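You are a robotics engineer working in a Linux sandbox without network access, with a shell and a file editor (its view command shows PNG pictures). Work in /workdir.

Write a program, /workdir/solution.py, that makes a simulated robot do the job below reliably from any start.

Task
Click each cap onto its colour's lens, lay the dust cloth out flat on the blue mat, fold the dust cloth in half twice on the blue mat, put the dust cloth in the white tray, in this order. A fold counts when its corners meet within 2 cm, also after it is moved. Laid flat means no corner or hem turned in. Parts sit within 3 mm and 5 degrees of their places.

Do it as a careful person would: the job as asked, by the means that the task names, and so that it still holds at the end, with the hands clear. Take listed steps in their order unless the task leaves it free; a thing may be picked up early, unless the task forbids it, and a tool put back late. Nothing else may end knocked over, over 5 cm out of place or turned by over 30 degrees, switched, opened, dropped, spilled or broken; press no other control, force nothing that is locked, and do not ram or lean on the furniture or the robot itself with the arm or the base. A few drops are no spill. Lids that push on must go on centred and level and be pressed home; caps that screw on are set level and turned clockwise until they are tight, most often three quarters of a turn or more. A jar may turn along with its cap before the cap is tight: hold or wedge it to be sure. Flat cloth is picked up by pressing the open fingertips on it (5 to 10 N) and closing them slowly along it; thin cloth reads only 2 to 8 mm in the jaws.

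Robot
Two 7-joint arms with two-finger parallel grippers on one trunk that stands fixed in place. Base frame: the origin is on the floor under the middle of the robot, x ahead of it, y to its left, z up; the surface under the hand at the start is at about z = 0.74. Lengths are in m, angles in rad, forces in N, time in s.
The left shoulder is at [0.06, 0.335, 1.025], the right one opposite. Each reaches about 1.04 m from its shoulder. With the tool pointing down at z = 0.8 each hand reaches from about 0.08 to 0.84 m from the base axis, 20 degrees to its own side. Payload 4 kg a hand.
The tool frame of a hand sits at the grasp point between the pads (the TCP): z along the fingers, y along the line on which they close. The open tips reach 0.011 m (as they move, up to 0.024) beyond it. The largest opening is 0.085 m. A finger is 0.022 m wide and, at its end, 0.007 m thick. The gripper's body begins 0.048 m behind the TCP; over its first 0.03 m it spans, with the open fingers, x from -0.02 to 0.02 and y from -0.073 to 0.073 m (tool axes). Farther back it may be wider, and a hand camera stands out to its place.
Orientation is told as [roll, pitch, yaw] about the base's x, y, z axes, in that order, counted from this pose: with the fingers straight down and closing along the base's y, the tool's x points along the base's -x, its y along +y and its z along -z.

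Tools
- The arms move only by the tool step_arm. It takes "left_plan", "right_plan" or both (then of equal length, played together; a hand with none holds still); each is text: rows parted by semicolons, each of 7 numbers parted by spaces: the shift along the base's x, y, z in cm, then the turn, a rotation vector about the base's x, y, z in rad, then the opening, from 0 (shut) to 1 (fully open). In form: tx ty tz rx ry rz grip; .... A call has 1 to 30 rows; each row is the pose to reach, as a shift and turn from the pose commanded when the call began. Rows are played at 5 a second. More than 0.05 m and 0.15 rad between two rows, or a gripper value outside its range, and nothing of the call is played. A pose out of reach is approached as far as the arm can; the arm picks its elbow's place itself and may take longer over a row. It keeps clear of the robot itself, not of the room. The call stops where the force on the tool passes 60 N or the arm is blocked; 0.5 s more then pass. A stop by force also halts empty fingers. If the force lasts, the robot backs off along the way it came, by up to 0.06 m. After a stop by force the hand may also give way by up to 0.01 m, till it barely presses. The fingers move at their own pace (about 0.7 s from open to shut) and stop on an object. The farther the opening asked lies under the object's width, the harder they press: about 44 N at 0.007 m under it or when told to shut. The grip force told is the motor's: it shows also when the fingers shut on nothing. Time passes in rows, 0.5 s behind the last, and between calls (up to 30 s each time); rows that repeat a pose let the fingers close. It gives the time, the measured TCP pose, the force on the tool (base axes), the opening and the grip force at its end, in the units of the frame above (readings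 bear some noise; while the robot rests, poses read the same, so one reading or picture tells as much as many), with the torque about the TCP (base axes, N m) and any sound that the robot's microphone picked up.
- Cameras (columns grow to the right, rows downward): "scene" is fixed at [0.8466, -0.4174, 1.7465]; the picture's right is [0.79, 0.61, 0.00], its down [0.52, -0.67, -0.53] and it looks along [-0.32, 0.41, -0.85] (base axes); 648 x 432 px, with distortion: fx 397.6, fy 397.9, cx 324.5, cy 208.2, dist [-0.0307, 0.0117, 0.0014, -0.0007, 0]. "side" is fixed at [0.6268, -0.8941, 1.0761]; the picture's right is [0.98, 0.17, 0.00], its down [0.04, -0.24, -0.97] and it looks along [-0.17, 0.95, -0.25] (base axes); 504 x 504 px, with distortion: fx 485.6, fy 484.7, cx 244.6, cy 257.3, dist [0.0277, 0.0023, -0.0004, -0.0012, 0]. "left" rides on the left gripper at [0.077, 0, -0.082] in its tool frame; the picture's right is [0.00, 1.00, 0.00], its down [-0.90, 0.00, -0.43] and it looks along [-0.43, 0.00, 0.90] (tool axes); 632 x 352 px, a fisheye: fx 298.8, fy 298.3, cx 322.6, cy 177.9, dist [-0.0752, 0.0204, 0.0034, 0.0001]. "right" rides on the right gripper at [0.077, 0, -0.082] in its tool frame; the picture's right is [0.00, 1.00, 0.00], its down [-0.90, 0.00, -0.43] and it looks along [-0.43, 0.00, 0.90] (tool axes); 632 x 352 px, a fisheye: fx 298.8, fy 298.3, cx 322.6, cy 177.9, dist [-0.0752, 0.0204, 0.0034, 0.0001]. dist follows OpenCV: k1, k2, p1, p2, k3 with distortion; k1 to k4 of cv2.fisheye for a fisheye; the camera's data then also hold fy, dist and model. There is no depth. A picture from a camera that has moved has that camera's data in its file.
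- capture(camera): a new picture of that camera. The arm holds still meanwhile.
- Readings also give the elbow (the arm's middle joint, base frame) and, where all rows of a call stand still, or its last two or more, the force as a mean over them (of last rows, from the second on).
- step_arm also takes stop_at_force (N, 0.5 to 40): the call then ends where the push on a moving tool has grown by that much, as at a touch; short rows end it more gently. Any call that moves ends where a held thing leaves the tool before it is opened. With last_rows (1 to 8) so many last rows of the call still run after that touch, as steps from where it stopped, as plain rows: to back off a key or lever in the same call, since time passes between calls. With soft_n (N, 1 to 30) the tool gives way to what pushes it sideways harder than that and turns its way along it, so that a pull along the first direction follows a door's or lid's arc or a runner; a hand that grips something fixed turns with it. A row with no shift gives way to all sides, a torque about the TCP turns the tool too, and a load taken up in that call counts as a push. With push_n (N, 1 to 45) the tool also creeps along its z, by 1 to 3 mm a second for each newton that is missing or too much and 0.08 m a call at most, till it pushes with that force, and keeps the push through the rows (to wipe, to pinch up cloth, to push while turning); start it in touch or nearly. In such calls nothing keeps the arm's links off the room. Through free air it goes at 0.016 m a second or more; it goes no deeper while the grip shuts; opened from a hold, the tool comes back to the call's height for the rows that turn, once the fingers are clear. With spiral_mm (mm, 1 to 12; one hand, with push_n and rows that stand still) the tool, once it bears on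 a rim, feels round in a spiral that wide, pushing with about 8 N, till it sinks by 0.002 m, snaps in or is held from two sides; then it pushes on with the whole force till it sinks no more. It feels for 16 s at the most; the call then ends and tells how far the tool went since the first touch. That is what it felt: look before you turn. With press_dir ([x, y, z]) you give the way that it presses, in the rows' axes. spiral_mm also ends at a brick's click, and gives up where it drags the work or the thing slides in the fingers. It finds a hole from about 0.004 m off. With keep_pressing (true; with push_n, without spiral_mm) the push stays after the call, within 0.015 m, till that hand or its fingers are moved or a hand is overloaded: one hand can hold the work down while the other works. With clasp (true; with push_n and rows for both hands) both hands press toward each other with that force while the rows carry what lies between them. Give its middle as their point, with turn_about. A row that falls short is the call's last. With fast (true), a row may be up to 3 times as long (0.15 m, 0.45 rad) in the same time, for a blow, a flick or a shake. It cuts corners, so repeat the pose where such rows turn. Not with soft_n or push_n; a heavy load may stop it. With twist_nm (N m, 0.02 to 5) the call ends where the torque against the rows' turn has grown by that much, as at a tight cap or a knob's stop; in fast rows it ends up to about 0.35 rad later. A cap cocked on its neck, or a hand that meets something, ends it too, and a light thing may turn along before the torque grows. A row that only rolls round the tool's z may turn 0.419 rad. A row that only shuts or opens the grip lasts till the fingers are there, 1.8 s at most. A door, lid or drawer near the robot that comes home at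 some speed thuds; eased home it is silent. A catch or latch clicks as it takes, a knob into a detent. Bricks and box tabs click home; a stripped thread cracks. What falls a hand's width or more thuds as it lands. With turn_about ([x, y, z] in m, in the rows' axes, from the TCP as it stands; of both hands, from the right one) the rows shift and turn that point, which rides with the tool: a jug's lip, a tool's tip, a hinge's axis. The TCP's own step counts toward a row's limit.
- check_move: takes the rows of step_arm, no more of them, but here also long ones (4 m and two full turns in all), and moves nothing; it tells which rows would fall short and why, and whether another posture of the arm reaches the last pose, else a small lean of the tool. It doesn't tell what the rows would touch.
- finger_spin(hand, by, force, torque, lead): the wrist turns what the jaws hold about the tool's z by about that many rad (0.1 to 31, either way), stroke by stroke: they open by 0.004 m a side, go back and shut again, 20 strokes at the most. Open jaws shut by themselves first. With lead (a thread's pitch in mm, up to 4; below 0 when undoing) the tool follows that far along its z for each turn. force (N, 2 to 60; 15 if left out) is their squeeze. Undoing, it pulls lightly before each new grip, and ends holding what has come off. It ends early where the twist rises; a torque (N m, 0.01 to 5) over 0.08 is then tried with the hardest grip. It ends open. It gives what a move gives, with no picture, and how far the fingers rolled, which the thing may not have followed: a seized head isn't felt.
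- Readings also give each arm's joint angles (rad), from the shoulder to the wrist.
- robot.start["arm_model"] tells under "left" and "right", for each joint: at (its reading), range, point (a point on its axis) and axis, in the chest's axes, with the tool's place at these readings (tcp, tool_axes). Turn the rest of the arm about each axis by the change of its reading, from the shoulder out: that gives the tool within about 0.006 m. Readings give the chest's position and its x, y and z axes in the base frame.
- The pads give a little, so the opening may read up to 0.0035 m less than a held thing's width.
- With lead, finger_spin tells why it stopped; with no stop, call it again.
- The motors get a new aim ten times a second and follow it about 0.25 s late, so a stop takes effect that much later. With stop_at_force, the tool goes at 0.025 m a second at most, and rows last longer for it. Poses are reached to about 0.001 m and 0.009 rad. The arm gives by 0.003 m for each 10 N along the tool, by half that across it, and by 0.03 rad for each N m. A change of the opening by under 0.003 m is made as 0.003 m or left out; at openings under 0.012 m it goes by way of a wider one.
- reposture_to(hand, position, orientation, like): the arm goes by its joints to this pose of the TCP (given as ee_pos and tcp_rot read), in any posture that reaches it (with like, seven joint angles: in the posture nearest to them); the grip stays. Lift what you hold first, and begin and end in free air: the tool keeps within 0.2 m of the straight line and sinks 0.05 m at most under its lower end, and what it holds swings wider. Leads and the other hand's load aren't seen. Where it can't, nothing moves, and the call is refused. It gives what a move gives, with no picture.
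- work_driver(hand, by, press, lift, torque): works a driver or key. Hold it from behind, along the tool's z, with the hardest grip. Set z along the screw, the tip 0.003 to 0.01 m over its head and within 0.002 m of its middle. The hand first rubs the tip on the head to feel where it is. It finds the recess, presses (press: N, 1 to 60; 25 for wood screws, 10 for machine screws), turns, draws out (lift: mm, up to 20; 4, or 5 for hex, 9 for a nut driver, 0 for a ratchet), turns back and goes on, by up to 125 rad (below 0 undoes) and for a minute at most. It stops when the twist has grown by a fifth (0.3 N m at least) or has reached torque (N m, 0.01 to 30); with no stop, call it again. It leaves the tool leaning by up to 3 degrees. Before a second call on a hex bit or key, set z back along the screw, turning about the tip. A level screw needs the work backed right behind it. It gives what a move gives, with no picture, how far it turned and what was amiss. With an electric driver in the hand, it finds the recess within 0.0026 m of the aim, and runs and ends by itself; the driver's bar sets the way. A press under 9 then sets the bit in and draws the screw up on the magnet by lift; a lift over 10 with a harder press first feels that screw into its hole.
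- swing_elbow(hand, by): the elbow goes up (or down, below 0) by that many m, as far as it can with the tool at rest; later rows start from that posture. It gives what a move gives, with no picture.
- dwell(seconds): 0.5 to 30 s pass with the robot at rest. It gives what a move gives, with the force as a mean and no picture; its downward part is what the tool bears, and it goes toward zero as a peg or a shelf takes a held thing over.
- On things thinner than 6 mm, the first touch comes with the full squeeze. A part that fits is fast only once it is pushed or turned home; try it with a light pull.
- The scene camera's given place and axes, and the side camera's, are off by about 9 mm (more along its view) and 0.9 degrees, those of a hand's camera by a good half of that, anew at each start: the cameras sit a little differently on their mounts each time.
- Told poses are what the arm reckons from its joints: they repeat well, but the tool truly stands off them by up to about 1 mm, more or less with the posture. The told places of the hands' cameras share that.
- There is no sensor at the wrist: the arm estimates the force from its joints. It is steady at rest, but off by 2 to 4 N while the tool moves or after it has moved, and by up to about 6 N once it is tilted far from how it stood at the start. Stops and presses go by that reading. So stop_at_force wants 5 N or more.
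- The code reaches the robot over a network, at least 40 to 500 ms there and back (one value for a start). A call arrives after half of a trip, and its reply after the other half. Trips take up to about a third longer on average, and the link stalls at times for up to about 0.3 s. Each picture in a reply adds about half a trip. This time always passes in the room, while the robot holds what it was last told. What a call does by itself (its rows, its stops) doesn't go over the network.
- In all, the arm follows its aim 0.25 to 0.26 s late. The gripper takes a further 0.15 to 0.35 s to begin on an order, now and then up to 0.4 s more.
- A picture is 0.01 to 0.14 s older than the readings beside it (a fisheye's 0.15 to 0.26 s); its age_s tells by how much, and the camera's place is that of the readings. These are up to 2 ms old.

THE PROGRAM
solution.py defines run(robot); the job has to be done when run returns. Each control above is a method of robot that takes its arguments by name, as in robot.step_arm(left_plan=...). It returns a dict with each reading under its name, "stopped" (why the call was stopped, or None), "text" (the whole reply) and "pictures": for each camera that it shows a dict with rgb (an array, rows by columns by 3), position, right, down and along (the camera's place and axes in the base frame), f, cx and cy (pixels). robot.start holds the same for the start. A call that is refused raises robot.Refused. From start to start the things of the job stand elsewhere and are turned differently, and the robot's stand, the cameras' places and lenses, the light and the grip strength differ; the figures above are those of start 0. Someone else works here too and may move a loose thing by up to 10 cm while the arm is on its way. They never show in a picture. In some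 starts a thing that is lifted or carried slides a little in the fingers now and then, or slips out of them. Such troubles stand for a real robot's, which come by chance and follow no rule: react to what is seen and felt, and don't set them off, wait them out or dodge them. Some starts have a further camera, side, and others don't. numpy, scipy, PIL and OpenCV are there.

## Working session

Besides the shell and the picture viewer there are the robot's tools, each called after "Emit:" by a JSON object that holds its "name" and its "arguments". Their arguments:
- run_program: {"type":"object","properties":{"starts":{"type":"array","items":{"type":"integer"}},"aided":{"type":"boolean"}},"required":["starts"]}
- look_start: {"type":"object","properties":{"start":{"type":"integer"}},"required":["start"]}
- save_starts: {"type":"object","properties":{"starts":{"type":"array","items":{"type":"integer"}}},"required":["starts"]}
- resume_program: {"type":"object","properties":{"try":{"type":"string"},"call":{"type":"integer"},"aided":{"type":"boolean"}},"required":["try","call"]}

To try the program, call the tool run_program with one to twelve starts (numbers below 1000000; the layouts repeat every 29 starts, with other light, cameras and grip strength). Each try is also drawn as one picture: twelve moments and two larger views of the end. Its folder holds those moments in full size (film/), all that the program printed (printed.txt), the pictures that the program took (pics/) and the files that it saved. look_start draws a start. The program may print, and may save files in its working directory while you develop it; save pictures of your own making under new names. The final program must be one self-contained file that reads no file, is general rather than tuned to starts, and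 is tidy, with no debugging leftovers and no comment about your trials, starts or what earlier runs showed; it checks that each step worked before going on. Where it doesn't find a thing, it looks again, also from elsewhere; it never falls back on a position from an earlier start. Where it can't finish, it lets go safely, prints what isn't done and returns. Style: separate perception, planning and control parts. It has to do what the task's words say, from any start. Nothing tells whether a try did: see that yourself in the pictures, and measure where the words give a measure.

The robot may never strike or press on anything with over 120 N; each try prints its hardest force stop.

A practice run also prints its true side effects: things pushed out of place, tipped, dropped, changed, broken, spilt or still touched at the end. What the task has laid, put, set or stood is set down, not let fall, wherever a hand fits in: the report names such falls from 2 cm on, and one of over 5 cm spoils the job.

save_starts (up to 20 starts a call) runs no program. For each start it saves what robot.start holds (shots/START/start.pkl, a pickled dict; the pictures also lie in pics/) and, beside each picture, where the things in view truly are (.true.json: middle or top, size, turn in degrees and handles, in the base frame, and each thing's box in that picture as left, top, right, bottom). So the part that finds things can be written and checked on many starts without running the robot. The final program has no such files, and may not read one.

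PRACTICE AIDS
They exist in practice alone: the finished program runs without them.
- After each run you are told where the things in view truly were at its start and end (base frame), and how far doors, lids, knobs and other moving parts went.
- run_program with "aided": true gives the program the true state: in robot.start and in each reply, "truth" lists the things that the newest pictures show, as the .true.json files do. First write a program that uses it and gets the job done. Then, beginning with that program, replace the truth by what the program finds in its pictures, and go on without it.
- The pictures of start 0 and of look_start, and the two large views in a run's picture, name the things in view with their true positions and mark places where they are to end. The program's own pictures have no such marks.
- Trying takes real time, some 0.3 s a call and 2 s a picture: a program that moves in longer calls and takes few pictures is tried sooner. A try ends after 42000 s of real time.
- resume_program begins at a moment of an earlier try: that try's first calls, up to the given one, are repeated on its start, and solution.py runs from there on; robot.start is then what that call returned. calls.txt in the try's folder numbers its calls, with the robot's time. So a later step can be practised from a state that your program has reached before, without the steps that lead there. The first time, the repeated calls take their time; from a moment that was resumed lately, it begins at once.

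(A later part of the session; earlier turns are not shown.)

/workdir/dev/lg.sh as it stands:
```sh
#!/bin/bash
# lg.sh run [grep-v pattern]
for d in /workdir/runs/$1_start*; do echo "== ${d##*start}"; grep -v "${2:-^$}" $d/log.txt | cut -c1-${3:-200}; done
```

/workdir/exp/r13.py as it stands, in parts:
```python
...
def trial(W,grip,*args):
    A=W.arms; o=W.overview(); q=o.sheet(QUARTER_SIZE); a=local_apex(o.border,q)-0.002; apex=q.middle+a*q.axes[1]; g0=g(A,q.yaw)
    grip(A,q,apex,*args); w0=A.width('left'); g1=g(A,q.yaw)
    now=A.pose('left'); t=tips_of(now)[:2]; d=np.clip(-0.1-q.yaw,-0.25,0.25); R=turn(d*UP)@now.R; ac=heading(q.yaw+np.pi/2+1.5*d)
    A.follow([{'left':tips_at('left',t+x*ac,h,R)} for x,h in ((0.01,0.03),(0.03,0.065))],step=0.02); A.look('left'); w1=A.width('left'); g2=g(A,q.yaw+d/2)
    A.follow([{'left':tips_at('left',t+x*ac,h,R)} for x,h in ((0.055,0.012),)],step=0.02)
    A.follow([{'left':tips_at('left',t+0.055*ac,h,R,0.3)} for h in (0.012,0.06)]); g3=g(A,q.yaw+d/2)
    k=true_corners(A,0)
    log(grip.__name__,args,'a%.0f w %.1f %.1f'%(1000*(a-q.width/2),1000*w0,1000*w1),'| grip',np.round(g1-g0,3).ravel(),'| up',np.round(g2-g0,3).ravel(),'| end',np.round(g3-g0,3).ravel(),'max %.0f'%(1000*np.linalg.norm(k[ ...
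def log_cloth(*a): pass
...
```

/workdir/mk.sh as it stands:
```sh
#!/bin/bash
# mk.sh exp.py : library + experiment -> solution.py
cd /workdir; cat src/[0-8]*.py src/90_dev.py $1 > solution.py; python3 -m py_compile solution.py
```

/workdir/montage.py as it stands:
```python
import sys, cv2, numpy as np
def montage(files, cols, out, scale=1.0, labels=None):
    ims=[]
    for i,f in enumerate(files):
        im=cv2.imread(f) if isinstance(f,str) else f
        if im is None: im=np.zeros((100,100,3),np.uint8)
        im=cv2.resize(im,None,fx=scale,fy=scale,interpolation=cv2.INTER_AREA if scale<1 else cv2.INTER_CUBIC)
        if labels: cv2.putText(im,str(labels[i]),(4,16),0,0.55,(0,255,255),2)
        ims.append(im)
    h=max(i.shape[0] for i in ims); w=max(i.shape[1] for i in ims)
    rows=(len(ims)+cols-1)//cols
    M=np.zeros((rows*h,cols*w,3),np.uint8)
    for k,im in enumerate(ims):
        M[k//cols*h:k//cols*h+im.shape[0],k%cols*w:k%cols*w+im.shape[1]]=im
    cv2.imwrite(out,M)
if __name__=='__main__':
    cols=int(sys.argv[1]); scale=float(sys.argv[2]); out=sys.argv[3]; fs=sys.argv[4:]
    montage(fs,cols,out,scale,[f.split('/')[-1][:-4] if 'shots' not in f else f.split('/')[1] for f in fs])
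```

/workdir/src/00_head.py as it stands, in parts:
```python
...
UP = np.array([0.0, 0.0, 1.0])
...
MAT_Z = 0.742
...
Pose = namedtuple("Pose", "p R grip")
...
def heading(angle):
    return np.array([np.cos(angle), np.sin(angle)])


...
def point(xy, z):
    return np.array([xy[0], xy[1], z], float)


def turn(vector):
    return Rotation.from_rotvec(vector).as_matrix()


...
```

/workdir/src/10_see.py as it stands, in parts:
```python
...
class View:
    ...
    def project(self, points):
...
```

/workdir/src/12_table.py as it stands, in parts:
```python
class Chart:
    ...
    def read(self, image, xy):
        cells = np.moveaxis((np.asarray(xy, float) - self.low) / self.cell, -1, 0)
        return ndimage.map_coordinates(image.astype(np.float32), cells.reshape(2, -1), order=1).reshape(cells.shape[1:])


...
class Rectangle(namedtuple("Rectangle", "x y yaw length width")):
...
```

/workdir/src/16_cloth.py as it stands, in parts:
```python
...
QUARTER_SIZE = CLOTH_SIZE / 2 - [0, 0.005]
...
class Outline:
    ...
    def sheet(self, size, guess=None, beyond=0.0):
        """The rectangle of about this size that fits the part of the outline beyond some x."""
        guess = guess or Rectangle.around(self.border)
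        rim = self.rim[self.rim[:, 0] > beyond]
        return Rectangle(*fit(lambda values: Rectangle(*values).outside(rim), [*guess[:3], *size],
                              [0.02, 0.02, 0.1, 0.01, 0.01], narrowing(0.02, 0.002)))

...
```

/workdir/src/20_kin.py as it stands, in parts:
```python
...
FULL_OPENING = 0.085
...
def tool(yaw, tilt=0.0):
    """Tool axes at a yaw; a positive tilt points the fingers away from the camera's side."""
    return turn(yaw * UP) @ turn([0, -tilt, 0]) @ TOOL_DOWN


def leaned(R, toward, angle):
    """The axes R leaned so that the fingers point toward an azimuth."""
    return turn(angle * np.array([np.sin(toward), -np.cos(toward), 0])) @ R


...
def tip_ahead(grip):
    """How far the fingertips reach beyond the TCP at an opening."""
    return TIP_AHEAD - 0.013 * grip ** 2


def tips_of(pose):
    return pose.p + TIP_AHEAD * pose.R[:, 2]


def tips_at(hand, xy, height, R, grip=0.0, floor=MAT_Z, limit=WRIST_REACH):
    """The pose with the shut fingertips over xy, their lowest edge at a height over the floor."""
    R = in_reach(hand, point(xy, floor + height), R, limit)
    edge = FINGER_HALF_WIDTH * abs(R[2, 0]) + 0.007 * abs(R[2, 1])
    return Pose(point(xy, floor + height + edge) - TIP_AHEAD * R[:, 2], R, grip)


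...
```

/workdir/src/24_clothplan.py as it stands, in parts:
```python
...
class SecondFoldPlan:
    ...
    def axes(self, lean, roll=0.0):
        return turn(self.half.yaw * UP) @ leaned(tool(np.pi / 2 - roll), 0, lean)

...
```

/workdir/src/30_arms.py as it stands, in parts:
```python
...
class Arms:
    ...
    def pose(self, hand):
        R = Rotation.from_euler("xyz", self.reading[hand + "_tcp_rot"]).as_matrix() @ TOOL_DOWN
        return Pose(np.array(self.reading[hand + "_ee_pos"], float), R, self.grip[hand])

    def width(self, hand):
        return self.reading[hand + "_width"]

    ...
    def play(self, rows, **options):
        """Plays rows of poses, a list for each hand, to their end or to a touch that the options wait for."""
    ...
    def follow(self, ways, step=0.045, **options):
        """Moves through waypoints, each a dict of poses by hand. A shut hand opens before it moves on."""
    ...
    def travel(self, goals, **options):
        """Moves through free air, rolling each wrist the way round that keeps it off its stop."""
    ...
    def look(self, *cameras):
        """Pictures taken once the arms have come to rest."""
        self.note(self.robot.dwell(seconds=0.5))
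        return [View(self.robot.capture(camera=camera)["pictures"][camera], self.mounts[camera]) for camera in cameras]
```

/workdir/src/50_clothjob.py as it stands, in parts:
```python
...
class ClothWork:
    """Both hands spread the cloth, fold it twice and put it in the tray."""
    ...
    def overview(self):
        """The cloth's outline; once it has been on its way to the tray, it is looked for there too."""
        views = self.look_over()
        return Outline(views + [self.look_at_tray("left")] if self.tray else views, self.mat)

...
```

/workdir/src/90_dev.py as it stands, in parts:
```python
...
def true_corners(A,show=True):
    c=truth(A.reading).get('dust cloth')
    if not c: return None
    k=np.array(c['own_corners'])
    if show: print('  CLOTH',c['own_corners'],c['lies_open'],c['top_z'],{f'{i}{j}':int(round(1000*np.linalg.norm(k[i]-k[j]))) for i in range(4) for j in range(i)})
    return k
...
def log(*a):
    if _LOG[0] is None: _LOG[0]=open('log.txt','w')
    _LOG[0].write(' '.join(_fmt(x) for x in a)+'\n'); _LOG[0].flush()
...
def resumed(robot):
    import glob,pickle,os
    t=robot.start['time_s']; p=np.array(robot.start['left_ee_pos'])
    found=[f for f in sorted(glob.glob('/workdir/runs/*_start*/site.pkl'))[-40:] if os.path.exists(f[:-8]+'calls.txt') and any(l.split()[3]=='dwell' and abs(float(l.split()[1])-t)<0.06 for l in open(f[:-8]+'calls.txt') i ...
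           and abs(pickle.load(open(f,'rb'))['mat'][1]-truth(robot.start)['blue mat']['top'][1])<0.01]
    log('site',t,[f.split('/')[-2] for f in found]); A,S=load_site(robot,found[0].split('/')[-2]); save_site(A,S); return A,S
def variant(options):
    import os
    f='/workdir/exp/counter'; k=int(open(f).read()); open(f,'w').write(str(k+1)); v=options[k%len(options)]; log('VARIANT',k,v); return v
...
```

Emit:
{"name": "resume_program", "arguments": {"try": "091_start12", "call": 91, "aided": true}}

```text
start 12: the program ran to its end; ended at 275 s after 60 calls; force stops 0; side effects: none; picture: runs/094_start12/film.png
truly, at the start (base frame, m): purple lens cap middle [0.64, -0.492, 0.746], turned 77.0 degrees; red lens cap middle [0.678, -0.404, 0.746], turned 83.0 degrees; yellow lens cap middle [0.484, -0.451, 0.746], turned 12.0 degrees; green lens cap middle [0.744, -0.415, 0.746], turned -23.0 degrees; blue lens cap middle [0.585, -0.412, 0.746], turned -113.0 degrees; dust cloth middle [0.727, -0.045, 0.751], its own corners [[0.62, -0.258, 0.743], [0.764, -0.175, 0.743], [0.842, 0.159, 0.762], [0.714, 0.082, 0.743]], 39% lying open; blue mat top [0.675, -0.01, 0.742], turned -90.0 degrees; white tray top [0.64, 0.403, 0.744], turned -91.0 degrees; chamber cover middle [0.58, -0.57, 0.757], turned -90.0 degrees; scrap tray middle [0.72, -0.57, 0.751], turned -90.0 degrees
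truly, at the end (base frame, m): purple lens cap middle [0.64, -0.492, 0.746], turned 77.0 degrees; red lens cap middle [0.678, -0.404, 0.746], turned 83.0 degrees; yellow lens cap middle [0.484, -0.451, 0.746], turned 12.0 degrees; green lens cap middle [0.744, -0.415, 0.746], turned -23.0 degrees; blue lens cap middle [0.585, -0.412, 0.746], turned -113.0 degrees; dust cloth middle [0.552, 0.108, 0.749], its own corners [[0.467, 0.021, 0.744], [0.485, 0.083, 0.747], [0.475, 0.02, 0.747], [0.469, 0.023, 0.746]], 29% lying open; blue mat top [0.675, -0.01, 0.742], turned -90.0 degrees; white tray top [0.64, 0.403, 0.744], turned -91.0 degrees; white tray middle [0.64, 0.403, 0.755], turned -91.0 degrees
```

Emit:
{"name": "resume_program", "arguments": {"try": "091_start15", "call": 91, "aided": true}}

```text
start 15: the program ran to its end; ended at 271 s after 60 calls; force stops 0; side effects: none; picture: runs/095_start15/film.png
truly, at the start (base frame, m): purple lens cap middle [0.767, -0.327, 0.746], turned -67.0 degrees; red lens cap middle [0.717, -0.381, 0.746], turned 104.0 degrees; yellow lens cap middle [0.521, -0.349, 0.746], turned 33.0 degrees; green lens cap middle [0.631, -0.349, 0.746], turned -150.0 degrees; blue lens cap middle [0.485, -0.419, 0.746], turned 28.0 degrees; dust cloth middle [0.71, 0.036, 0.751], its own corners [[0.611, -0.18, 0.743], [0.752, -0.093, 0.743], [0.816, 0.244, 0.763], [0.692, 0.162, 0.743]], 39% lying open; blue mat top [0.675, 0.04, 0.742], turned -90.0 degrees; white tray top [0.623, 0.428, 0.744], turned -96.0 degrees; chamber cover middle [0.58, -0.52, 0.757], turned -90.0 degrees
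truly, at the end (base frame, m): purple lens cap middle [0.767, -0.327, 0.746], turned -67.0 degrees; red lens cap middle [0.717, -0.381, 0.746], turned 104.0 degrees; yellow lens cap middle [0.521, -0.349, 0.746], turned 33.0 degrees; green lens cap middle [0.631, -0.349, 0.746], turned -150.0 degrees; blue lens cap middle [0.485, -0.419, 0.746], turned 28.0 degrees; dust cloth middle [0.47, 0.056, 0.737], its own corners [[0.422, -0.007, 0.694], [0.413, -0.027, 0.703], [0.417, -0.033, 0.699], [0.411, -0.01, 0.697]], 24% lying open; blue mat top [0.675, 0.04, 0.742], turned -90.0 degrees; white tray top [0.623, 0.428, 0.744], turned -96.0 degrees; white tray middle [0.623, 0.428, 0.755], turned -96.0 degrees
```

Emit:
{"name": "resume_program", "arguments": {"try": "091_start16", "call": 91, "aided": true}}

```text
start 16: the program ran to its end; ended at 270 s after 60 calls; force stops 0; side effects: none; picture: runs/096_start16/film.png
truly, at the start (base frame, m): purple lens cap middle [0.706, -0.499, 0.746], turned -89.0 degrees; red lens cap middle [0.452, -0.415, 0.746], turned -119.0 degrees; yellow lens cap middle [0.492, -0.471, 0.746], turned -95.0 degrees; green lens cap middle [0.705, -0.439, 0.746], turned -173.0 degrees; blue lens cap middle [0.552, -0.482, 0.746], turned 83.0 degrees; dust cloth middle [0.701, -0.036, 0.751], its own corners [[0.581, -0.241, 0.743], [0.729, -0.167, 0.743], [0.83, 0.16, 0.762], [0.697, 0.092, 0.743]], 38% lying open; blue mat top [0.675, -0.06, 0.742], turned -90.0 degrees; white tray top [0.58, 0.315, 0.744], turned -90.0 degrees; chamber cover middle [0.58, -0.62, 0.757], turned -90.0 degrees; white tray middle [0.58, 0.315, 0.755], turned -90.0 degrees; scrap tray middle [0.72, -0.62, 0.751], turned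 -90.0 degrees
truly, at the end (base frame, m): purple lens cap middle [0.706, -0.499, 0.746], turned -89.0 degrees; red lens cap middle [0.452, -0.415, 0.746], turned -119.0 degrees; yellow lens cap middle [0.492, -0.471, 0.746], turned -95.0 degrees; green lens cap middle [0.705, -0.439, 0.746], turned -173.0 degrees; blue lens cap middle [0.552, -0.482, 0.746], turned 83.0 degrees; dust cloth middle [0.555, 0.021, 0.749], its own corners [[0.456, -0.041, 0.744], [0.482, 0.009, 0.747], [0.459, -0.04, 0.754], [0.456, -0.041, 0.746]], 27% lying open; blue mat top [0.675, -0.06, 0.742], turned -90.0 degrees; white tray top [0.58, 0.315, 0.744], turned -90.0 degrees; white tray middle [0.58, 0.315, 0.755], turned -90.0 degrees
```

Emit:
{"name": "resume_program", "arguments": {"try": "091_start10", "call": 91, "aided": true}}

```text
start 10: the program ran to its end; ended at 246 s after 60 calls; force stops 0; side effects: none; picture: runs/097_start10/film.png
truly, at the start (base frame, m): purple lens cap middle [0.492, -0.493, 0.746], turned 87.0 degrees; red lens cap middle [0.463, -0.393, 0.746], turned 129.0 degrees; yellow lens cap middle [0.538, -0.421, 0.746], turned -98.0 degrees; green lens cap middle [0.746, -0.416, 0.746], turned -86.0 degrees; blue lens cap middle [0.662, -0.394, 0.746], turned -164.0 degrees; dust cloth middle [0.634, 0.02, 0.751], its own corners [[0.554, -0.204, 0.743], [0.687, -0.106, 0.743], [0.722, 0.237, 0.761], [0.605, 0.144, 0.743]], 39% lying open; blue mat top [0.675, -0.01, 0.742], turned -90.0 degrees; white tray top [0.602, 0.39, 0.744], turned -89.0 degrees; chamber cover middle [0.58, -0.57, 0.757], turned -90.0 degrees; scrap tray middle [0.72, -0.57, 0.751], turned -90.0 degrees
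truly, at the end (base frame, m): purple lens cap middle [0.492, -0.493, 0.746], turned 87.0 degrees; red lens cap middle [0.463, -0.393, 0.746], turned 129.0 degrees; yellow lens cap middle [0.538, -0.421, 0.746], turned -98.0 degrees; green lens cap middle [0.746, -0.416, 0.746], turned -86.0 degrees; blue lens cap middle [0.662, -0.394, 0.746], turned -164.0 degrees; dust cloth middle [0.539, 0.132, 0.749], its own corners [[0.443, 0.068, 0.743], [0.476, 0.096, 0.749], [0.442, 0.067, 0.747], [0.443, 0.067, 0.745]], 28% lying open; blue mat top [0.675, -0.01, 0.742], turned -90.0 degrees; white tray top [0.602, 0.39, 0.744], turned -89.0 degrees; white tray middle [0.602, 0.39, 0.755], turned -89.0 degrees
```

```bash
cd /workdir && for r in 094 095 096 097; do dev/lg.sh $r "^site\|^VARI" 200 | sed 's/\.0\([] ]\)/\1/g'; done
```

```text
== 12
axial (0.0060 0.3500) a1 w 1.9 1.7 | grip [5 20 0 0 -1 3] | up [18 30 1 -0 -1 2] | end [18 34 1 -0 -1 2] max 45
axial (0.0120 0.3500) a6 w 2.9 2.9 | grip [4 1 -0 -1 0 0] | up [21 3 -0 -2 -0 -1] | end [16 4 -0 -1 -0 -1] max 53
axial (0.0030 0.2500) a14 w 0 0 | grip [0 1 0 1 0 1] | up [-7 4 0 2 -0 1] | end [-7 4 0 2 -0 1] max 53
axial (0.0180 0.3500) a12 w 2.9 2.4 | grip [1 1 -0 -1 -0 -1] | up [3 7 0 -0 -0 -1] | end [-3 13 0 1 -0 0] max 65
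== 15
axial (0.0090 0.2500) a0 w 0 0 | grip [-3 3 -2 4 0 0] | up [-2 -4 -2 -3 -0 -1] | end [-2 -4 -2 -3 -0 -1] max 10
axial (0.0030 0.3500) a-0 w 0 0 | grip [3 -12 2 -12 0 0] | up [6 -12 5 -12 0 -0] | end [6 -12 5 -12 0 -0] max 21
axial (0.0090 0.4500) a0 w 7.3 2.1 | grip [3 1 -1 -4 0 0] | up [7 -3 1 -9 -1 1] | end [4 -3 -1 -10 -1 -0] max 28
axial (-0.0040 0.3500) a2 w 6.6 2.1 | grip [1 2 -1 -0 -0 -0] | up [-21 10 -18 3 -6 2] | end [-20 10 -17 5 -10 4] max 27
== 16
axial (0.0060 0.3500) a-9 w 1.3 0 | grip [-2 2 -1 1 -1 -1] | up [-2 2 -1 2 -1 0] | end [-2 2 -1 2 -1 0] max 8
axial (0.0120 0.3500) a-7 w 1.6 1.6 | grip [-3 5 -2 5 -0 -1] | up [-3 8 -2 6 -0 0] | end [-1 9 -2 5 -1 -1] max 16
axial (0.0030 0.2500) a-7 w 2.6 1.6 | grip [1 1 1 -0 1 -0] | up [18 22 6 -1 2 -1] | end [15 28 5 -0 1 -1] max 43
axial (0.0180 0.3500) a-1 w 6.1 1.9 | grip [-2 16 -3 -6 0 0] | up [10 11 -2 -6 0 -0] | end [11 11 -2 -5 0 1] max 56
== 10
axial (0.0090 0.2500) a-2 w 0 0 | grip [-1 10 0 1 0 1] | up [-3 8 1 0 0 1] | end [-3 8 1 0 0 1] max 15
axial (0.0030 0.3500) a-1 w 1.7 1.7 | grip [4 11 -2 1 -1 0] | up [6 13 -2 -0 -1 -0] | end [7 9 -1 1 -1 1] max 21
axial (0.0090 0.4500) a-3 w 8.1 2.5 | grip [5 4 0 1 0 0] | up [31 11 -2 1 -1 -1] | end [33 11 -2 2 -1 -1] max 43
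axial (-0.0040 0.3500) a15 w 3.1 2.8 | grip [-0 1 -0 2 -0 1] | up [2 1 0 1 0 0] | end [1 2 0 1 0 0] max 45
```

```bash
cd /workdir && cat > exp/r14.py <<'E'
def local_apex(rim,q):
    p=(rim-q.middle)@q.axes.T; p=p[(np.abs(p[:,0])<0.02)&(np.abs(p[:,1]-q.width/2)<0.02)]
    return np.median(p[:,1])
def g(A,yaw):
    k=true_corners(A,0); return (k[1:,:2]-k[0,:2])@Rectangle(0,0,yaw,0,0).axes.T
def watch(A,T,phi,elev=0.28,d=0.25):
    R=tool(phi,np.pi/2-elev-0.445); cam=np.array(T)-d*np.array([np.cos(elev)*np.cos(phi),np.cos(elev)*np.sin(phi),-np.sin(elev)])
    g=Pose(cam-R@[0.077,0,-0.082],R,1); A.travel({'right':g._replace(p=g.p+0.08*UP)}); A.follow([{'right':g}])
SHOTS=[]
def shot(A,T,tag):
    if not FILM: return
    v,l=A.look('right','left'); c=v.project(np.array(T)); im=cv2.resize(cv2.getRectSubPix(v.rgb[:,:,::-1].copy(),(150,130),(float(c[0]),float(c[1])+10)),(300,260),interpolation=cv2.INTER_CUBIC)
    im=np.vstack([im,cv2.resize(l.rgb[110:330,196:450,::-1],(300,260))]); cv2.putText(im,tag,(4,16),0,0.55,(0,255,255),2); cv2.imwrite('shot%02d.png'%len(SHOTS),im); SHOTS.append(1)
def dust(A,q,apex,lean,under,w0,more=0.5):
    R=leaned(tool(q.yaw+np.pi),q.yaw-np.pi/2,lean); ac=q.axes[1]; y=R[:,1]*np.sign(R[:2,1]@ac); T=point(apex,MAT_Z+0.012)
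    def at(x,w,h=0):
        outer=point(apex-x*ac,MAT_Z+0.0005+h+0.007*np.sin(lean)); return Pose(outer-w/2*y-tip_ahead(w/FULL_OPENING)*R[:,2],R,w/FULL_OPENING)
    A.travel({'left':at(-0.02,w0,0.05)}); A.follow([{'left':at(-0.02,w0)}],stop_at_force=8); shot(A,T,'down')
    A.follow([{'left':at(under,w0)}],step=0.008); shot(A,T,'under')
    rows=[at(under+more*np.cos(lean)*(w0-w),w) for w in (0.8*w0,0.6*w0,0.4*w0,0,0,0)]
    if FILM: A.play({'left':rows[:3]}); shot(A,T,'40%'); rows=rows[3:]
    A.play({'left':rows}); shot(A,T,'shut')
def trial(W,grip,*args):
    A=W.arms; o=W.overview(); q=o.sheet(QUARTER_SIZE); a=local_apex(o.border,q)-0.002; apex=q.middle+a*q.axes[1]; g0=g(A,q.yaw)
    if FILM: watch(A,point(apex,MAT_Z+0.012),q.yaw)
    grip(A,q,apex,*args); w0=A.width('left'); g1=g(A,q.yaw)
    now=A.pose('left'); t=tips_of(now)[:2]; d=np.clip(-0.3-q.yaw,-0.4,0.4); R=turn(d*UP)@now.R; ac=heading(q.yaw+np.pi/2+2*d)
    A.follow([{'left':tips_at('left',t+x*ac,h,R)} for x,h in ((0.01,0.03),(0.03,0.065))],step=0.02); shot(A,point(apex,MAT_Z+0.03),'up'); w1=A.width('left'); g2=g(A,q.yaw+d/2)
    A.follow([{'left':tips_at('left',t+x*ac,h,R)} for x,h in ((0.055,0.012),)],step=0.02)
    A.follow([{'left':tips_at('left',t+0.055*ac,0.012,R,0.3)},{'left':tips_at('left',t+0.08*ac,0.04,R,0.3)}]); g3=g(A,q.yaw+d/2)
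    k=true_corners(A,0)
    log(grip.__name__,args,'a%.0f w %.1f %.1f'%(1000*(a-q.width/2),1000*w0,1000*w1),'| grip',np.round(g1-g0,3).ravel(),'| up',np.round(g2-g0,3).ravel(),'| end',np.round(g3-g0,3).ravel(),'max %.0f'%(1000*np.linalg.norm(k[:,None]-k[None],axis=2).max()))
    if FILM: p=A.pose('right'); A.follow([{'right':p._replace(p=p.p+0.1*UP)}])
def log_cloth(*a): pass
FILM=True
def run(robot):
    A,S=resumed(robot); W=ClothWork(A,S)
    try:
        for t in [(dust,0.75,0.010,0.04),(dust,0.75,0.016,0.04,0.2)]: trial(W,*t)
    except Exception as t:
        import traceback; log('CRASH',traceback.format_exc()[-600:])
E
./mk.sh exp/r14.py
```

```text
(no output)
```

Emit:
{"name": "resume_program", "arguments": {"try": "091_start12", "call": 91, "aided": true}}

```text
start 12: the program ran to its end; ended at 257 s after 61 calls; force stops 0; side effects: none; picture: runs/098_start12/film.png
truly, at the start (base frame, m): purple lens cap middle [0.64, -0.492, 0.746], turned 77.0 degrees; red lens cap middle [0.678, -0.404, 0.746], turned 83.0 degrees; yellow lens cap middle [0.484, -0.451, 0.746], turned 12.0 degrees; green lens cap middle [0.744, -0.415, 0.746], turned -23.0 degrees; blue lens cap middle [0.585, -0.412, 0.746], turned -113.0 degrees; dust cloth middle [0.727, -0.045, 0.751], its own corners [[0.62, -0.258, 0.743], [0.764, -0.175, 0.743], [0.842, 0.159, 0.762], [0.714, 0.082, 0.743]], 39% lying open; blue mat top [0.675, -0.01, 0.742], turned -90.0 degrees; white tray top [0.64, 0.403, 0.744], turned -91.0 degrees; chamber cover middle [0.58, -0.57, 0.757], turned -90.0 degrees; scrap tray middle [0.72, -0.57, 0.751], turned -90.0 degrees
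truly, at the end (base frame, m): purple lens cap middle [0.64, -0.492, 0.746], turned 77.0 degrees; red lens cap middle [0.678, -0.404, 0.746], turned 83.0 degrees; yellow lens cap middle [0.484, -0.451, 0.746], turned 12.0 degrees; green lens cap middle [0.744, -0.415, 0.746], turned -23.0 degrees; blue lens cap middle [0.585, -0.412, 0.746], turned -113.0 degrees; dust cloth middle [0.578, 0.075, 0.749], its own corners [[0.467, 0.033, 0.744], [0.468, 0.054, 0.748], [0.474, 0.029, 0.747], [0.469, 0.033, 0.746]], 26% lying open; blue mat top [0.675, -0.01, 0.742], turned -90.0 degrees; white tray top [0.64, 0.403, 0.744], turned -91.0 degrees; white tray middle [0.64, 0.403, 0.755], turned -91.0 degrees
```

```bash
cd /workdir && dev/lg.sh 098 "^site\|^VARI" 200 | sed 's/\.0\([] ]\)/\1/g'; python3 -c "
from montage import montage; import glob
montage(sorted(glob.glob('runs/098*/shot*.png')),5,'v/a.png')"
```

```text
== 12
dust (0.7500 0.0100 0.0400) a1 w 10.3 10.1 | grip [3 7 0 0 0 1] | up [9 8 -0 -2 -2 2] | end [7 6 1 -2 -1 1] max 21
dust (0.7500 0.0160 0.0400 0.2000) a-4 w 4.3 3.6 | grip [2 5 0 1 0 1] | up [2 4 -1 -2 -0 -1] | end [3 6 -0 -0 -0 -1] max 26
```

View /workdir/v/a.png

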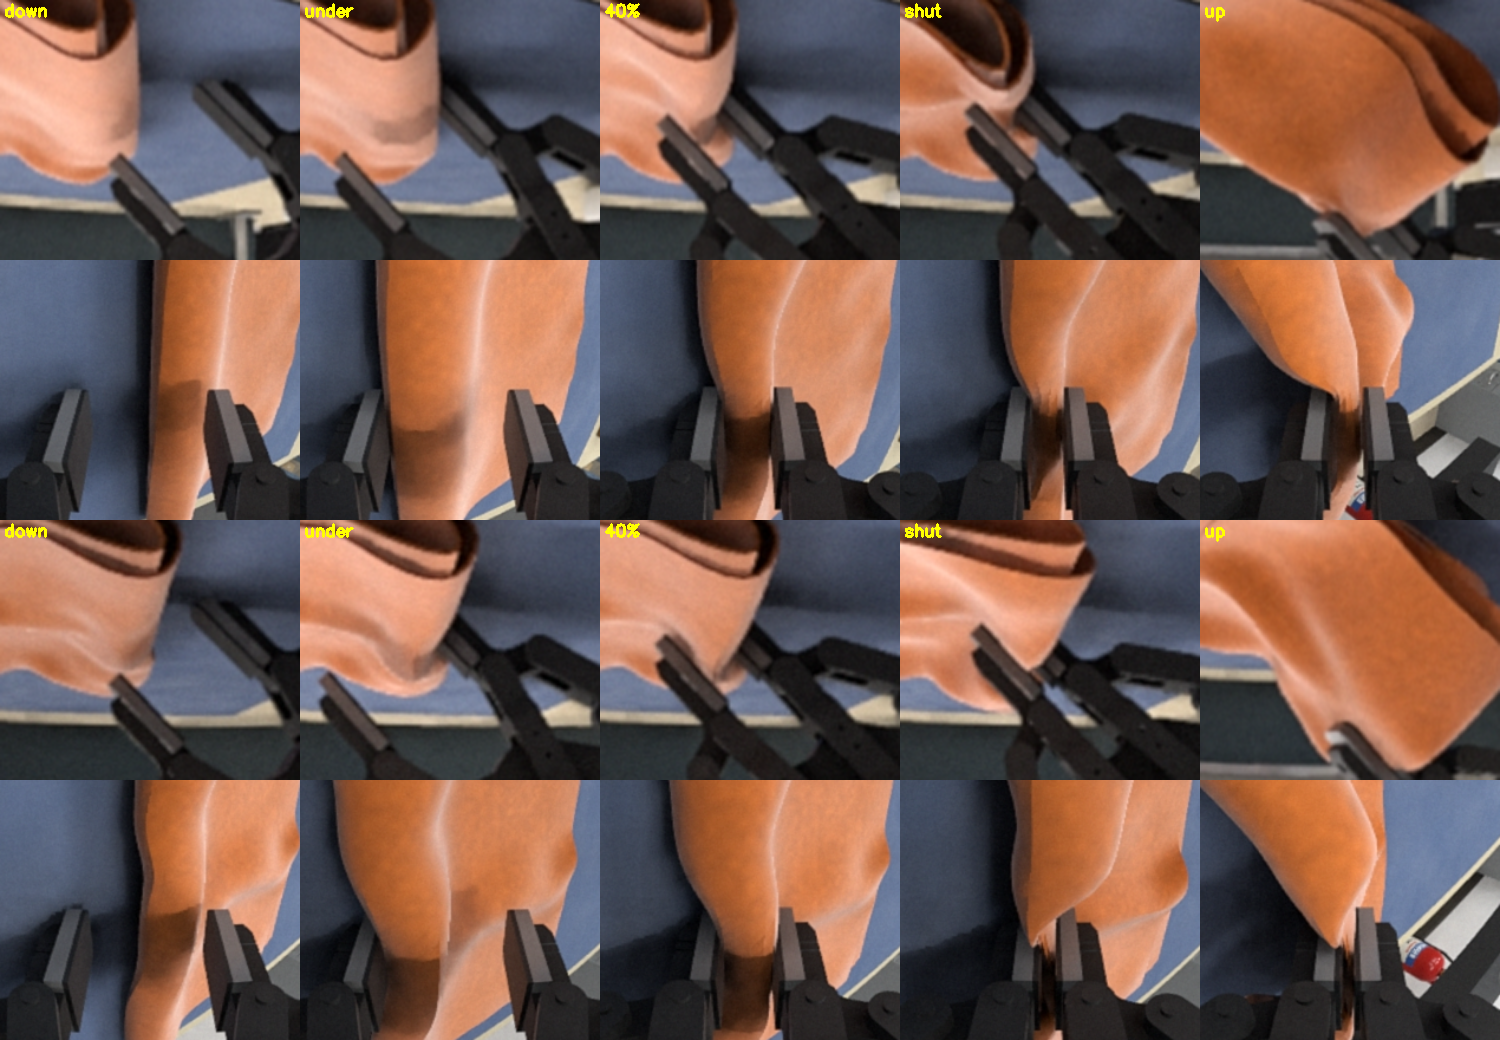

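```bash
cd /workdir && python3 - <<'E'
s=open('exp/r14.py').read()
s=s.replace("FILM=True","FILM=False")
s=s.replace("R=turn(d*UP)@now.R; ac=heading(q.yaw+np.pi/2+2*d)","R=turn(d*UP)@now.R; U=tool(q.yaw+d+np.pi); ac=heading(q.yaw+np.pi/2+2*d)")
s=s.replace("t+x*ac,h,R)} for x,h in ((0.01,0.03),(0.03,0.065))]","t+x*ac,h,r)} for x,h,r in ((0.02,0.03,R),(0.04,0.065,U))]")
s=s.replace("t+x*ac,h,R)} for x,h in ((0.055,0.012),)]","t+x*ac,h,U)} for x,h in ((0.07,0.015),)]")
s=s.replace("[{'left':tips_at('left',t+0.055*ac,0.012,R,0.3)},{'left':tips_at('left',t+0.08*ac,0.04,R,0.3)}]","[{'left':tips_at('left',t+0.073*ac,0.06,U,0.2)}]")
s=s.replace("for t in [(dust,0.75,0.010,0.04),(dust,0.75,0.016,0.04,0.2)]: trial(W,*t)",
"""P=[(0.75,0.02,0.04,0.2),(0.75,0.028,0.04,0.2),(0.75,0.022,0.04,0.6),(0.85,0.024,0.04,0.0)]; k=variant([0,1,2,3])
        for t in (P[k:]+P[:k])[:3]: trial(W,dust,*t)""")
open('exp/r14.py','w').write(s)
E
echo 0 > exp/counter; ./mk.sh exp/r14.py
```

```text
(no output)
```

Emit:
{"name": "resume_program", "arguments": {"try": "091_start9", "call": 91, "aided": true}}

```text
start 9: the program ran to its end; ended at 240 s after 35 calls; force stops 0; side effects: none; picture: runs/099_start9/film.png
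truly, at the start (base frame, m): purple lens cap middle [0.485, -0.581, 0.746], turned -110.0 degrees; red lens cap middle [0.679, -0.479, 0.746], turned 103.0 degrees; yellow lens cap middle [0.658, -0.418, 0.746], turned -49.0 degrees; green lens cap middle [0.75, -0.443, 0.746], turned 30.0 degrees; blue lens cap middle [0.543, -0.479, 0.746], turned -11.0 degrees; dust cloth middle [0.638, -0.034, 0.751], its own corners [[0.515, -0.236, 0.743], [0.662, -0.167, 0.743], [0.77, 0.16, 0.762], [0.636, 0.094, 0.743]], 39% lying open; blue mat top [0.675, -0.06, 0.742], turned -90.0 degrees; white tray top [0.581, 0.329, 0.744], turned -91.0 degrees; chamber cover middle [0.58, -0.62, 0.757], turned -90.0 degrees; scrap tray middle [0.72, -0.62, 0.751], turned -90.0 degrees
truly, at the end (base frame, m): purple lens cap middle [0.485, -0.581, 0.746], turned -110.0 degrees; red lens cap middle [0.679, -0.479, 0.746], turned 103.0 degrees; yellow lens cap middle [0.658, -0.418, 0.746], turned -49.0 degrees; green lens cap middle [0.75, -0.443, 0.746], turned 30.0 degrees; blue lens cap middle [0.543, -0.479, 0.746], turned -11.0 degrees; dust cloth middle [0.606, 0.123, 0.749], its own corners [[0.496, 0.085, 0.744], [0.495, 0.117, 0.748], [0.508, 0.116, 0.748], [0.497, 0.087, 0.745]], 26% lying open; blue mat top [0.675, -0.06, 0.742], turned -90.0 degrees; white tray top [0.581, 0.329, 0.744], turned -91.0 degrees; white tray middle [0.581, 0.329, 0.755], turned -91.0 degrees
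```

Emit:
{"name": "resume_program", "arguments": {"try": "094_start12", "call": 91, "aided": true}}

```text
start 12: the program ran to its end; ended at 245 s after 35 calls; force stops 0; side effects: none; picture: runs/100_start12/film.png
truly, at the start (base frame, m): purple lens cap middle [0.64, -0.492, 0.746], turned 77.0 degrees; red lens cap middle [0.678, -0.404, 0.746], turned 83.0 degrees; yellow lens cap middle [0.484, -0.451, 0.746], turned 12.0 degrees; green lens cap middle [0.744, -0.415, 0.746], turned -23.0 degrees; blue lens cap middle [0.585, -0.412, 0.746], turned -113.0 degrees; dust cloth middle [0.727, -0.045, 0.751], its own corners [[0.62, -0.258, 0.743], [0.764, -0.175, 0.743], [0.842, 0.159, 0.762], [0.714, 0.082, 0.743]], 39% lying open; blue mat top [0.675, -0.01, 0.742], turned -90.0 degrees; white tray top [0.64, 0.403, 0.744], turned -91.0 degrees; chamber cover middle [0.58, -0.57, 0.757], turned -90.0 degrees; scrap tray middle [0.72, -0.57, 0.751], turned -90.0 degrees
truly, at the end (base frame, m): purple lens cap middle [0.64, -0.492, 0.746], turned 77.0 degrees; red lens cap middle [0.678, -0.404, 0.746], turned 83.0 degrees; yellow lens cap middle [0.484, -0.451, 0.746], turned 12.0 degrees; green lens cap middle [0.744, -0.415, 0.746], turned -23.0 degrees; blue lens cap middle [0.585, -0.412, 0.746], turned -113.0 degrees; dust cloth middle [0.62, 0.156, 0.748], its own corners [[0.512, 0.105, 0.744], [0.508, 0.141, 0.745], [0.52, 0.108, 0.747], [0.514, 0.107, 0.745]], 26% lying open; blue mat top [0.675, -0.01, 0.742], turned -90.0 degrees; white tray top [0.64, 0.403, 0.744], turned -91.0 degrees; white tray middle [0.64, 0.403, 0.755], turned -91.0 degrees
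```

Emit:
{"name": "resume_program", "arguments": {"try": "096_start16", "call": 91, "aided": true}}

```text
start 16: the program ran to its end; ended at 238 s after 35 calls; force stops 0; side effects: none; picture: runs/101_start16/film.png
truly, at the start (base frame, m): purple lens cap middle [0.706, -0.499, 0.746], turned -89.0 degrees; red lens cap middle [0.452, -0.415, 0.746], turned -119.0 degrees; yellow lens cap middle [0.492, -0.471, 0.746], turned -95.0 degrees; green lens cap middle [0.705, -0.439, 0.746], turned -173.0 degrees; blue lens cap middle [0.552, -0.482, 0.746], turned 83.0 degrees; dust cloth middle [0.701, -0.036, 0.751], its own corners [[0.581, -0.241, 0.743], [0.729, -0.167, 0.743], [0.83, 0.16, 0.762], [0.697, 0.092, 0.743]], 38% lying open; blue mat top [0.675, -0.06, 0.742], turned -90.0 degrees; white tray top [0.58, 0.315, 0.744], turned -90.0 degrees; chamber cover middle [0.58, -0.62, 0.757], turned -90.0 degrees; white tray middle [0.58, 0.315, 0.755], turned -90.0 degrees; scrap tray middle [0.72, -0.62, 0.751], turned -90.0 degrees
truly, at the end (base frame, m): purple lens cap middle [0.706, -0.499, 0.746], turned -89.0 degrees; red lens cap middle [0.452, -0.415, 0.746], turned -119.0 degrees; yellow lens cap middle [0.492, -0.471, 0.746], turned -95.0 degrees; green lens cap middle [0.705, -0.439, 0.746], turned -173.0 degrees; blue lens cap middle [0.552, -0.482, 0.746], turned 83.0 degrees; dust cloth middle [0.626, 0.102, 0.748], its own corners [[0.518, 0.075, 0.744], [0.515, 0.082, 0.753], [0.52, 0.08, 0.75], [0.518, 0.076, 0.745]], 25% lying open; blue mat top [0.675, -0.06, 0.742], turned -90.0 degrees; white tray top [0.58, 0.315, 0.744], turned -90.0 degrees; white tray middle [0.58, 0.315, 0.755], turned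 -90.0 degrees
```

Emit:
{"name": "resume_program", "arguments": {"try": "097_start10", "call": 91, "aided": true}}

```text
start 10: the program ran to its end; ended at 230 s after 35 calls; force stops 0; side effects: none; picture: runs/102_start10/film.png
truly, at the start (base frame, m): purple lens cap middle [0.492, -0.493, 0.746], turned 87.0 degrees; red lens cap middle [0.463, -0.393, 0.746], turned 129.0 degrees; yellow lens cap middle [0.538, -0.421, 0.746], turned -98.0 degrees; green lens cap middle [0.746, -0.416, 0.746], turned -86.0 degrees; blue lens cap middle [0.662, -0.394, 0.746], turned -164.0 degrees; dust cloth middle [0.634, 0.02, 0.751], its own corners [[0.554, -0.204, 0.743], [0.687, -0.106, 0.743], [0.722, 0.237, 0.761], [0.605, 0.144, 0.743]], 39% lying open; blue mat top [0.675, -0.01, 0.742], turned -90.0 degrees; white tray top [0.602, 0.39, 0.744], turned -89.0 degrees; chamber cover middle [0.58, -0.57, 0.757], turned -90.0 degrees; scrap tray middle [0.72, -0.57, 0.751], turned -90.0 degrees
truly, at the end (base frame, m): purple lens cap middle [0.492, -0.493, 0.746], turned 87.0 degrees; red lens cap middle [0.463, -0.393, 0.746], turned 129.0 degrees; yellow lens cap middle [0.538, -0.421, 0.746], turned -98.0 degrees; green lens cap middle [0.746, -0.416, 0.746], turned -86.0 degrees; blue lens cap middle [0.662, -0.394, 0.746], turned -164.0 degrees; dust cloth middle [0.605, 0.203, 0.748], its own corners [[0.493, 0.168, 0.744], [0.496, 0.202, 0.75], [0.496, 0.165, 0.747], [0.493, 0.166, 0.745]], 26% lying open; blue mat top [0.675, -0.01, 0.742], turned -90.0 degrees; white tray top [0.601, 0.39, 0.744], turned -89.0 degrees; white tray middle [0.601, 0.39, 0.755], turned -89.0 degrees
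```

```bash
cd /workdir && for r in 099 100 101 102; do dev/lg.sh $r "^site\|^VARI" 200 | sed 's/\.0\([] ]\)/\1/g'; done
```

```text
== 9
dust (0.7500 0.0200 0.0400 0.2000) a1 w 4 3.2 | grip [1 12 1 14 0 1] | up [1 16 2 14 -1 2] | end [3 14 4 13 0 2] max 27
dust (0.7500 0.0280 0.0400 0.2000) a-6 w 4 3.2 | grip [1 5 1 4 -1 -1] | up [-0 10 -0 6 -1 0] | end [3 10 3 7 -0 -1] max 34
dust (0.7500 0.0220 0.0400 0.6000) a-1 w 4.4 3.6 | grip [1 0 1 0 1 0] | up [-1 -1 -2 0 1 1] | end [-1 -1 -2 -1 -0 1] max 33
== 12
dust (0.7500 0.0280 0.0400 0.2000) a1 w 7.2 4.1 | grip [-1 13 1 -0 0 1] | up [1 24 1 2 -1 2] | end [1 26 1 3 -2 2] max 36
dust (0.7500 0.0220 0.0400 0.6000) a-14 w 4.1 3.6 | grip [1 -0 0 1 1 -0] | up [7 1 -0 -1 1 -1] | end [9 3 1 -1 1 0] max 36
dust (0.8500 0.0240 0.0400 0.0000) a0 w 4.1 3.6 | grip [2 2 2 2 1 0] | up [-0 -1 0 2 0 -0] | end [-3 -1 -1 2 0 -0] max 36
== 16
dust (0.7500 0.0220 0.0400 0.6000) a-8 w 2.9 2.9 | grip [-3 3 -1 2 -1 -1] | up [-2 6 -1 4 -1 -1] | end [-2 7 -1 5 -1 -1] max 12
dust (0.8500 0.0240 0.0400 0.0000) a1 w 3.5 3.2 | grip [-0 1 -0 1 -0 1] | up [-0 -2 1 -2 1 1] | end [0 1 1 0 1 0] max 12
dust (0.7500 0.0200 0.0400 0.2000) a-13 w 3.2 3.2 | grip [0 0 0 0 -1 1] | up [-1 -4 -1 -3 -1 -0] | end [-1 -1 -1 -1 -1 1] max 12
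== 10
dust (0.8500 0.0240 0.0400 0.0000) a-2 w 4.5 3.6 | grip [-1 30 0 1 0 1] | up [4 32 1 0 0 0] | end [5 32 -0 -0 -1 1] max 36
dust (0.7500 0.0200 0.0400 0.2000) a-4 w 5.3 3.9 | grip [2 1 1 1 0 0] | up [8 1 1 0 0 -1] | end [6 3 0 2 -1 -0] max 35
  STEP t=220.2 stopped in row 2 (left hand): the force on the tool changed by as much as was asked; the commanded pose now li  l [0.6244, 0.2219, 0.7828] F[-0.4, -1.4, 1.9] w0.0403
dust (0.7500 0.0280 0.0400 0.2000) a-3 w 5.3 3.9 | grip [2 1 0 -1 1 -1] | up [1 0 1 0 1 -1] | end [-0 2 1 0 0 -1] max 37
```

```bash
cd /workdir && python3 - <<'E'
s=open('exp/r14.py').read()
s=s.replace("def trial(","""def dust2(A,q,apex,lean,inset,roll,w0=0.038):
    '''upper tip lands at inset and goes on inward by roll'''
    R=leaned(tool(q.yaw+np.pi),q.yaw-np.pi/2,lean); ac=q.axes[1]; y=R[:,1]*np.sign(R[:2,1]@ac); T=point(apex,MAT_Z+0.012)
    def at(x,w,h=0,grip=None):
        outer=point(apex-(x-w*np.cos(lean))*ac,MAT_Z+0.0005+h+0.007*np.sin(lean)); return Pose(outer-w/2*y-tip_ahead(w/FULL_OPENING)*R[:,2],R,w/FULL_OPENING if grip is None else grip)
    A.travel({'left':at(inset,w0,0.05)}); A.follow([{'left':at(inset,w0)}]); shot(A,T,'down')
    ws=np.linspace(w0,0.0125,9)[1:]
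    rows=[at(inset+roll*(k+1)/8,w) for k,w in enumerate(ws)]
    A.play({'left':rows+([] if FILM else [at(inset+roll,0.004)._replace(grip=0)]*4)}); shot(A,T,'12')
    if FILM: A.play({'left':[at(inset+roll,0.004)._replace(grip=0)]*4}); shot(A,T,'shut')
def trial(""")
a=s.index("        P=[(0.75"); b=s.index("    except Exception")
s=s[:a]+"""        P=[(0.75,0.026,0.006),(0.75,0.026,0.006)]
        for t in P: trial(W,dust2,*t)
"""+s[b:]
open('exp/r14.py','w').write(s)
E
./mk.sh exp/r14.py
```

```text
(no output)
```

Emit:
{"name": "resume_program", "arguments": {"try": "099_start9", "call": 91, "aided": true}}

```text
start 9: the program ran to its end; ended at 215 s after 21 calls; force stops 0; side effects: none; picture: runs/103_start9/film.png
truly, at the start (base frame, m): purple lens cap middle [0.485, -0.581, 0.746], turned -110.0 degrees; red lens cap middle [0.679, -0.479, 0.746], turned 103.0 degrees; yellow lens cap middle [0.658, -0.418, 0.746], turned -49.0 degrees; green lens cap middle [0.75, -0.443, 0.746], turned 30.0 degrees; blue lens cap middle [0.543, -0.479, 0.746], turned -11.0 degrees; dust cloth middle [0.638, -0.034, 0.751], its own corners [[0.515, -0.236, 0.743], [0.662, -0.167, 0.743], [0.77, 0.16, 0.762], [0.636, 0.094, 0.743]], 39% lying open; blue mat top [0.675, -0.06, 0.742], turned -90.0 degrees; white tray top [0.581, 0.329, 0.744], turned -91.0 degrees; chamber cover middle [0.58, -0.62, 0.757], turned -90.0 degrees; scrap tray middle [0.72, -0.62, 0.751], turned -90.0 degrees
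truly, at the end (base frame, m): purple lens cap middle [0.485, -0.581, 0.746], turned -110.0 degrees; red lens cap middle [0.679, -0.479, 0.746], turned 103.0 degrees; yellow lens cap middle [0.658, -0.418, 0.746], turned -49.0 degrees; green lens cap middle [0.75, -0.443, 0.746], turned 30.0 degrees; blue lens cap middle [0.543, -0.479, 0.746], turned -11.0 degrees; dust cloth middle [0.589, 0.024, 0.748], its own corners [[0.484, -0.028, 0.744], [0.493, 0.014, 0.754], [0.497, -0.018, 0.757], [0.486, -0.027, 0.745]], 27% lying open; blue mat top [0.675, -0.06, 0.742], turned -90.0 degrees; white tray top [0.581, 0.329, 0.744], turned -91.0 degrees; white tray middle [0.581, 0.329, 0.755], turned -91.0 degrees
```

Emit:
{"name": "resume_program", "arguments": {"try": "100_start12", "call": 91, "aided": true}}

```text
start 12: the program ran to its end; ended at 219 s after 21 calls; force stops 0; side effects: none; picture: runs/104_start12/film.png
truly, at the start (base frame, m): purple lens cap middle [0.64, -0.492, 0.746], turned 77.0 degrees; red lens cap middle [0.678, -0.404, 0.746], turned 83.0 degrees; yellow lens cap middle [0.484, -0.451, 0.746], turned 12.0 degrees; green lens cap middle [0.744, -0.415, 0.746], turned -23.0 degrees; blue lens cap middle [0.585, -0.412, 0.746], turned -113.0 degrees; dust cloth middle [0.727, -0.045, 0.751], its own corners [[0.62, -0.258, 0.743], [0.764, -0.175, 0.743], [0.842, 0.159, 0.762], [0.714, 0.082, 0.743]], 39% lying open; blue mat top [0.675, -0.01, 0.742], turned -90.0 degrees; white tray top [0.64, 0.403, 0.744], turned -91.0 degrees; chamber cover middle [0.58, -0.57, 0.757], turned -90.0 degrees; scrap tray middle [0.72, -0.57, 0.751], turned -90.0 degrees
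truly, at the end (base frame, m): purple lens cap middle [0.64, -0.492, 0.746], turned 77.0 degrees; red lens cap middle [0.678, -0.404, 0.746], turned 83.0 degrees; yellow lens cap middle [0.484, -0.451, 0.746], turned 12.0 degrees; green lens cap middle [0.744, -0.415, 0.746], turned -23.0 degrees; blue lens cap middle [0.585, -0.412, 0.746], turned -113.0 degrees; dust cloth middle [0.598, 0.065, 0.747], its own corners [[0.491, 0.011, 0.744], [0.487, 0.048, 0.745], [0.5, 0.011, 0.747], [0.494, 0.012, 0.745]], 27% lying open; blue mat top [0.675, -0.01, 0.742], turned -90.0 degrees; white tray top [0.64, 0.403, 0.744], turned -91.0 degrees; white tray middle [0.64, 0.403, 0.755], turned -91.0 degrees
```

Emit:
{"name": "resume_program", "arguments": {"try": "102_start10", "call": 91, "aided": true}}

```text
start 10: the program ran to its end; ended at 204 s after 21 calls; force stops 0; side effects: none; picture: runs/105_start10/film.png
truly, at the start (base frame, m): purple lens cap middle [0.492, -0.493, 0.746], turned 87.0 degrees; red lens cap middle [0.463, -0.393, 0.746], turned 129.0 degrees; yellow lens cap middle [0.538, -0.421, 0.746], turned -98.0 degrees; green lens cap middle [0.746, -0.416, 0.746], turned -86.0 degrees; blue lens cap middle [0.662, -0.394, 0.746], turned -164.0 degrees; dust cloth middle [0.634, 0.02, 0.751], its own corners [[0.554, -0.204, 0.743], [0.687, -0.106, 0.743], [0.722, 0.237, 0.761], [0.605, 0.144, 0.743]], 39% lying open; blue mat top [0.675, -0.01, 0.742], turned -90.0 degrees; white tray top [0.602, 0.39, 0.744], turned -89.0 degrees; chamber cover middle [0.58, -0.57, 0.757], turned -90.0 degrees; scrap tray middle [0.72, -0.57, 0.751], turned -90.0 degrees
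truly, at the end (base frame, m): purple lens cap middle [0.492, -0.493, 0.746], turned 87.0 degrees; red lens cap middle [0.463, -0.393, 0.746], turned 129.0 degrees; yellow lens cap middle [0.538, -0.421, 0.746], turned -98.0 degrees; green lens cap middle [0.746, -0.416, 0.746], turned -86.0 degrees; blue lens cap middle [0.662, -0.394, 0.746], turned -164.0 degrees; dust cloth middle [0.584, 0.07, 0.747], its own corners [[0.479, 0.013, 0.744], [0.483, 0.053, 0.75], [0.483, 0.012, 0.747], [0.48, 0.012, 0.745]], 28% lying open; blue mat top [0.675, -0.01, 0.742], turned -90.0 degrees; white tray top [0.602, 0.39, 0.744], turned -89.0 degrees; white tray middle [0.602, 0.39, 0.755], turned -89.0 degrees
```

```bash
cd /workdir && for r in 103 104 105; do dev/lg.sh $r "^site\|^VARI" 200 | sed 's/\.0\([] ]\)/\1/g'; done
```

```text
== 9
dust2 (0.7500 0.0260 0.0060) a1 w 11.6 10.4 | grip [0 1 0 1 0 0] | up [-0 16 3 0 1 1] | end [-1 16 1 -1 -0 0] max 27
dust2 (0.7500 0.0260 0.0060) a-4 w 2.4 2 | grip [2 -0 1 -1 1 -0] | up [10 16 3 -1 1 0] | end [16 17 4 -0 1 0] max 44
== 12
dust2 (0.7500 0.0260 0.0060) a1 w 10.8 10.1 | grip [0 5 -0 -0 0 1] | up [-4 19 1 -1 -1 1] | end [-2 20 1 -1 -1 1] max 36
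dust2 (0.7500 0.0260 0.0060) a-2 w 3.1 2.9 | grip [2 1 1 1 1 -0] | up [5 9 1 3 -0 0] | end [7 9 1 3 1 0] max 39
== 10
dust2 (0.7500 0.0260 0.0060) a-1 w 4.8 3.9 | grip [2 2 0 0 0 0] | up [1 3 -1 -0 -1 1] | end [2 5 -1 1 -0 2] max 9
dust2 (0.7500 0.0260 0.0060) a-6 w 4.8 1.7 | grip [3 11 1 0 1 -1] | up [-2 36 1 1 0 -1] | end [1 37 3 4 0 -1] max 41
```

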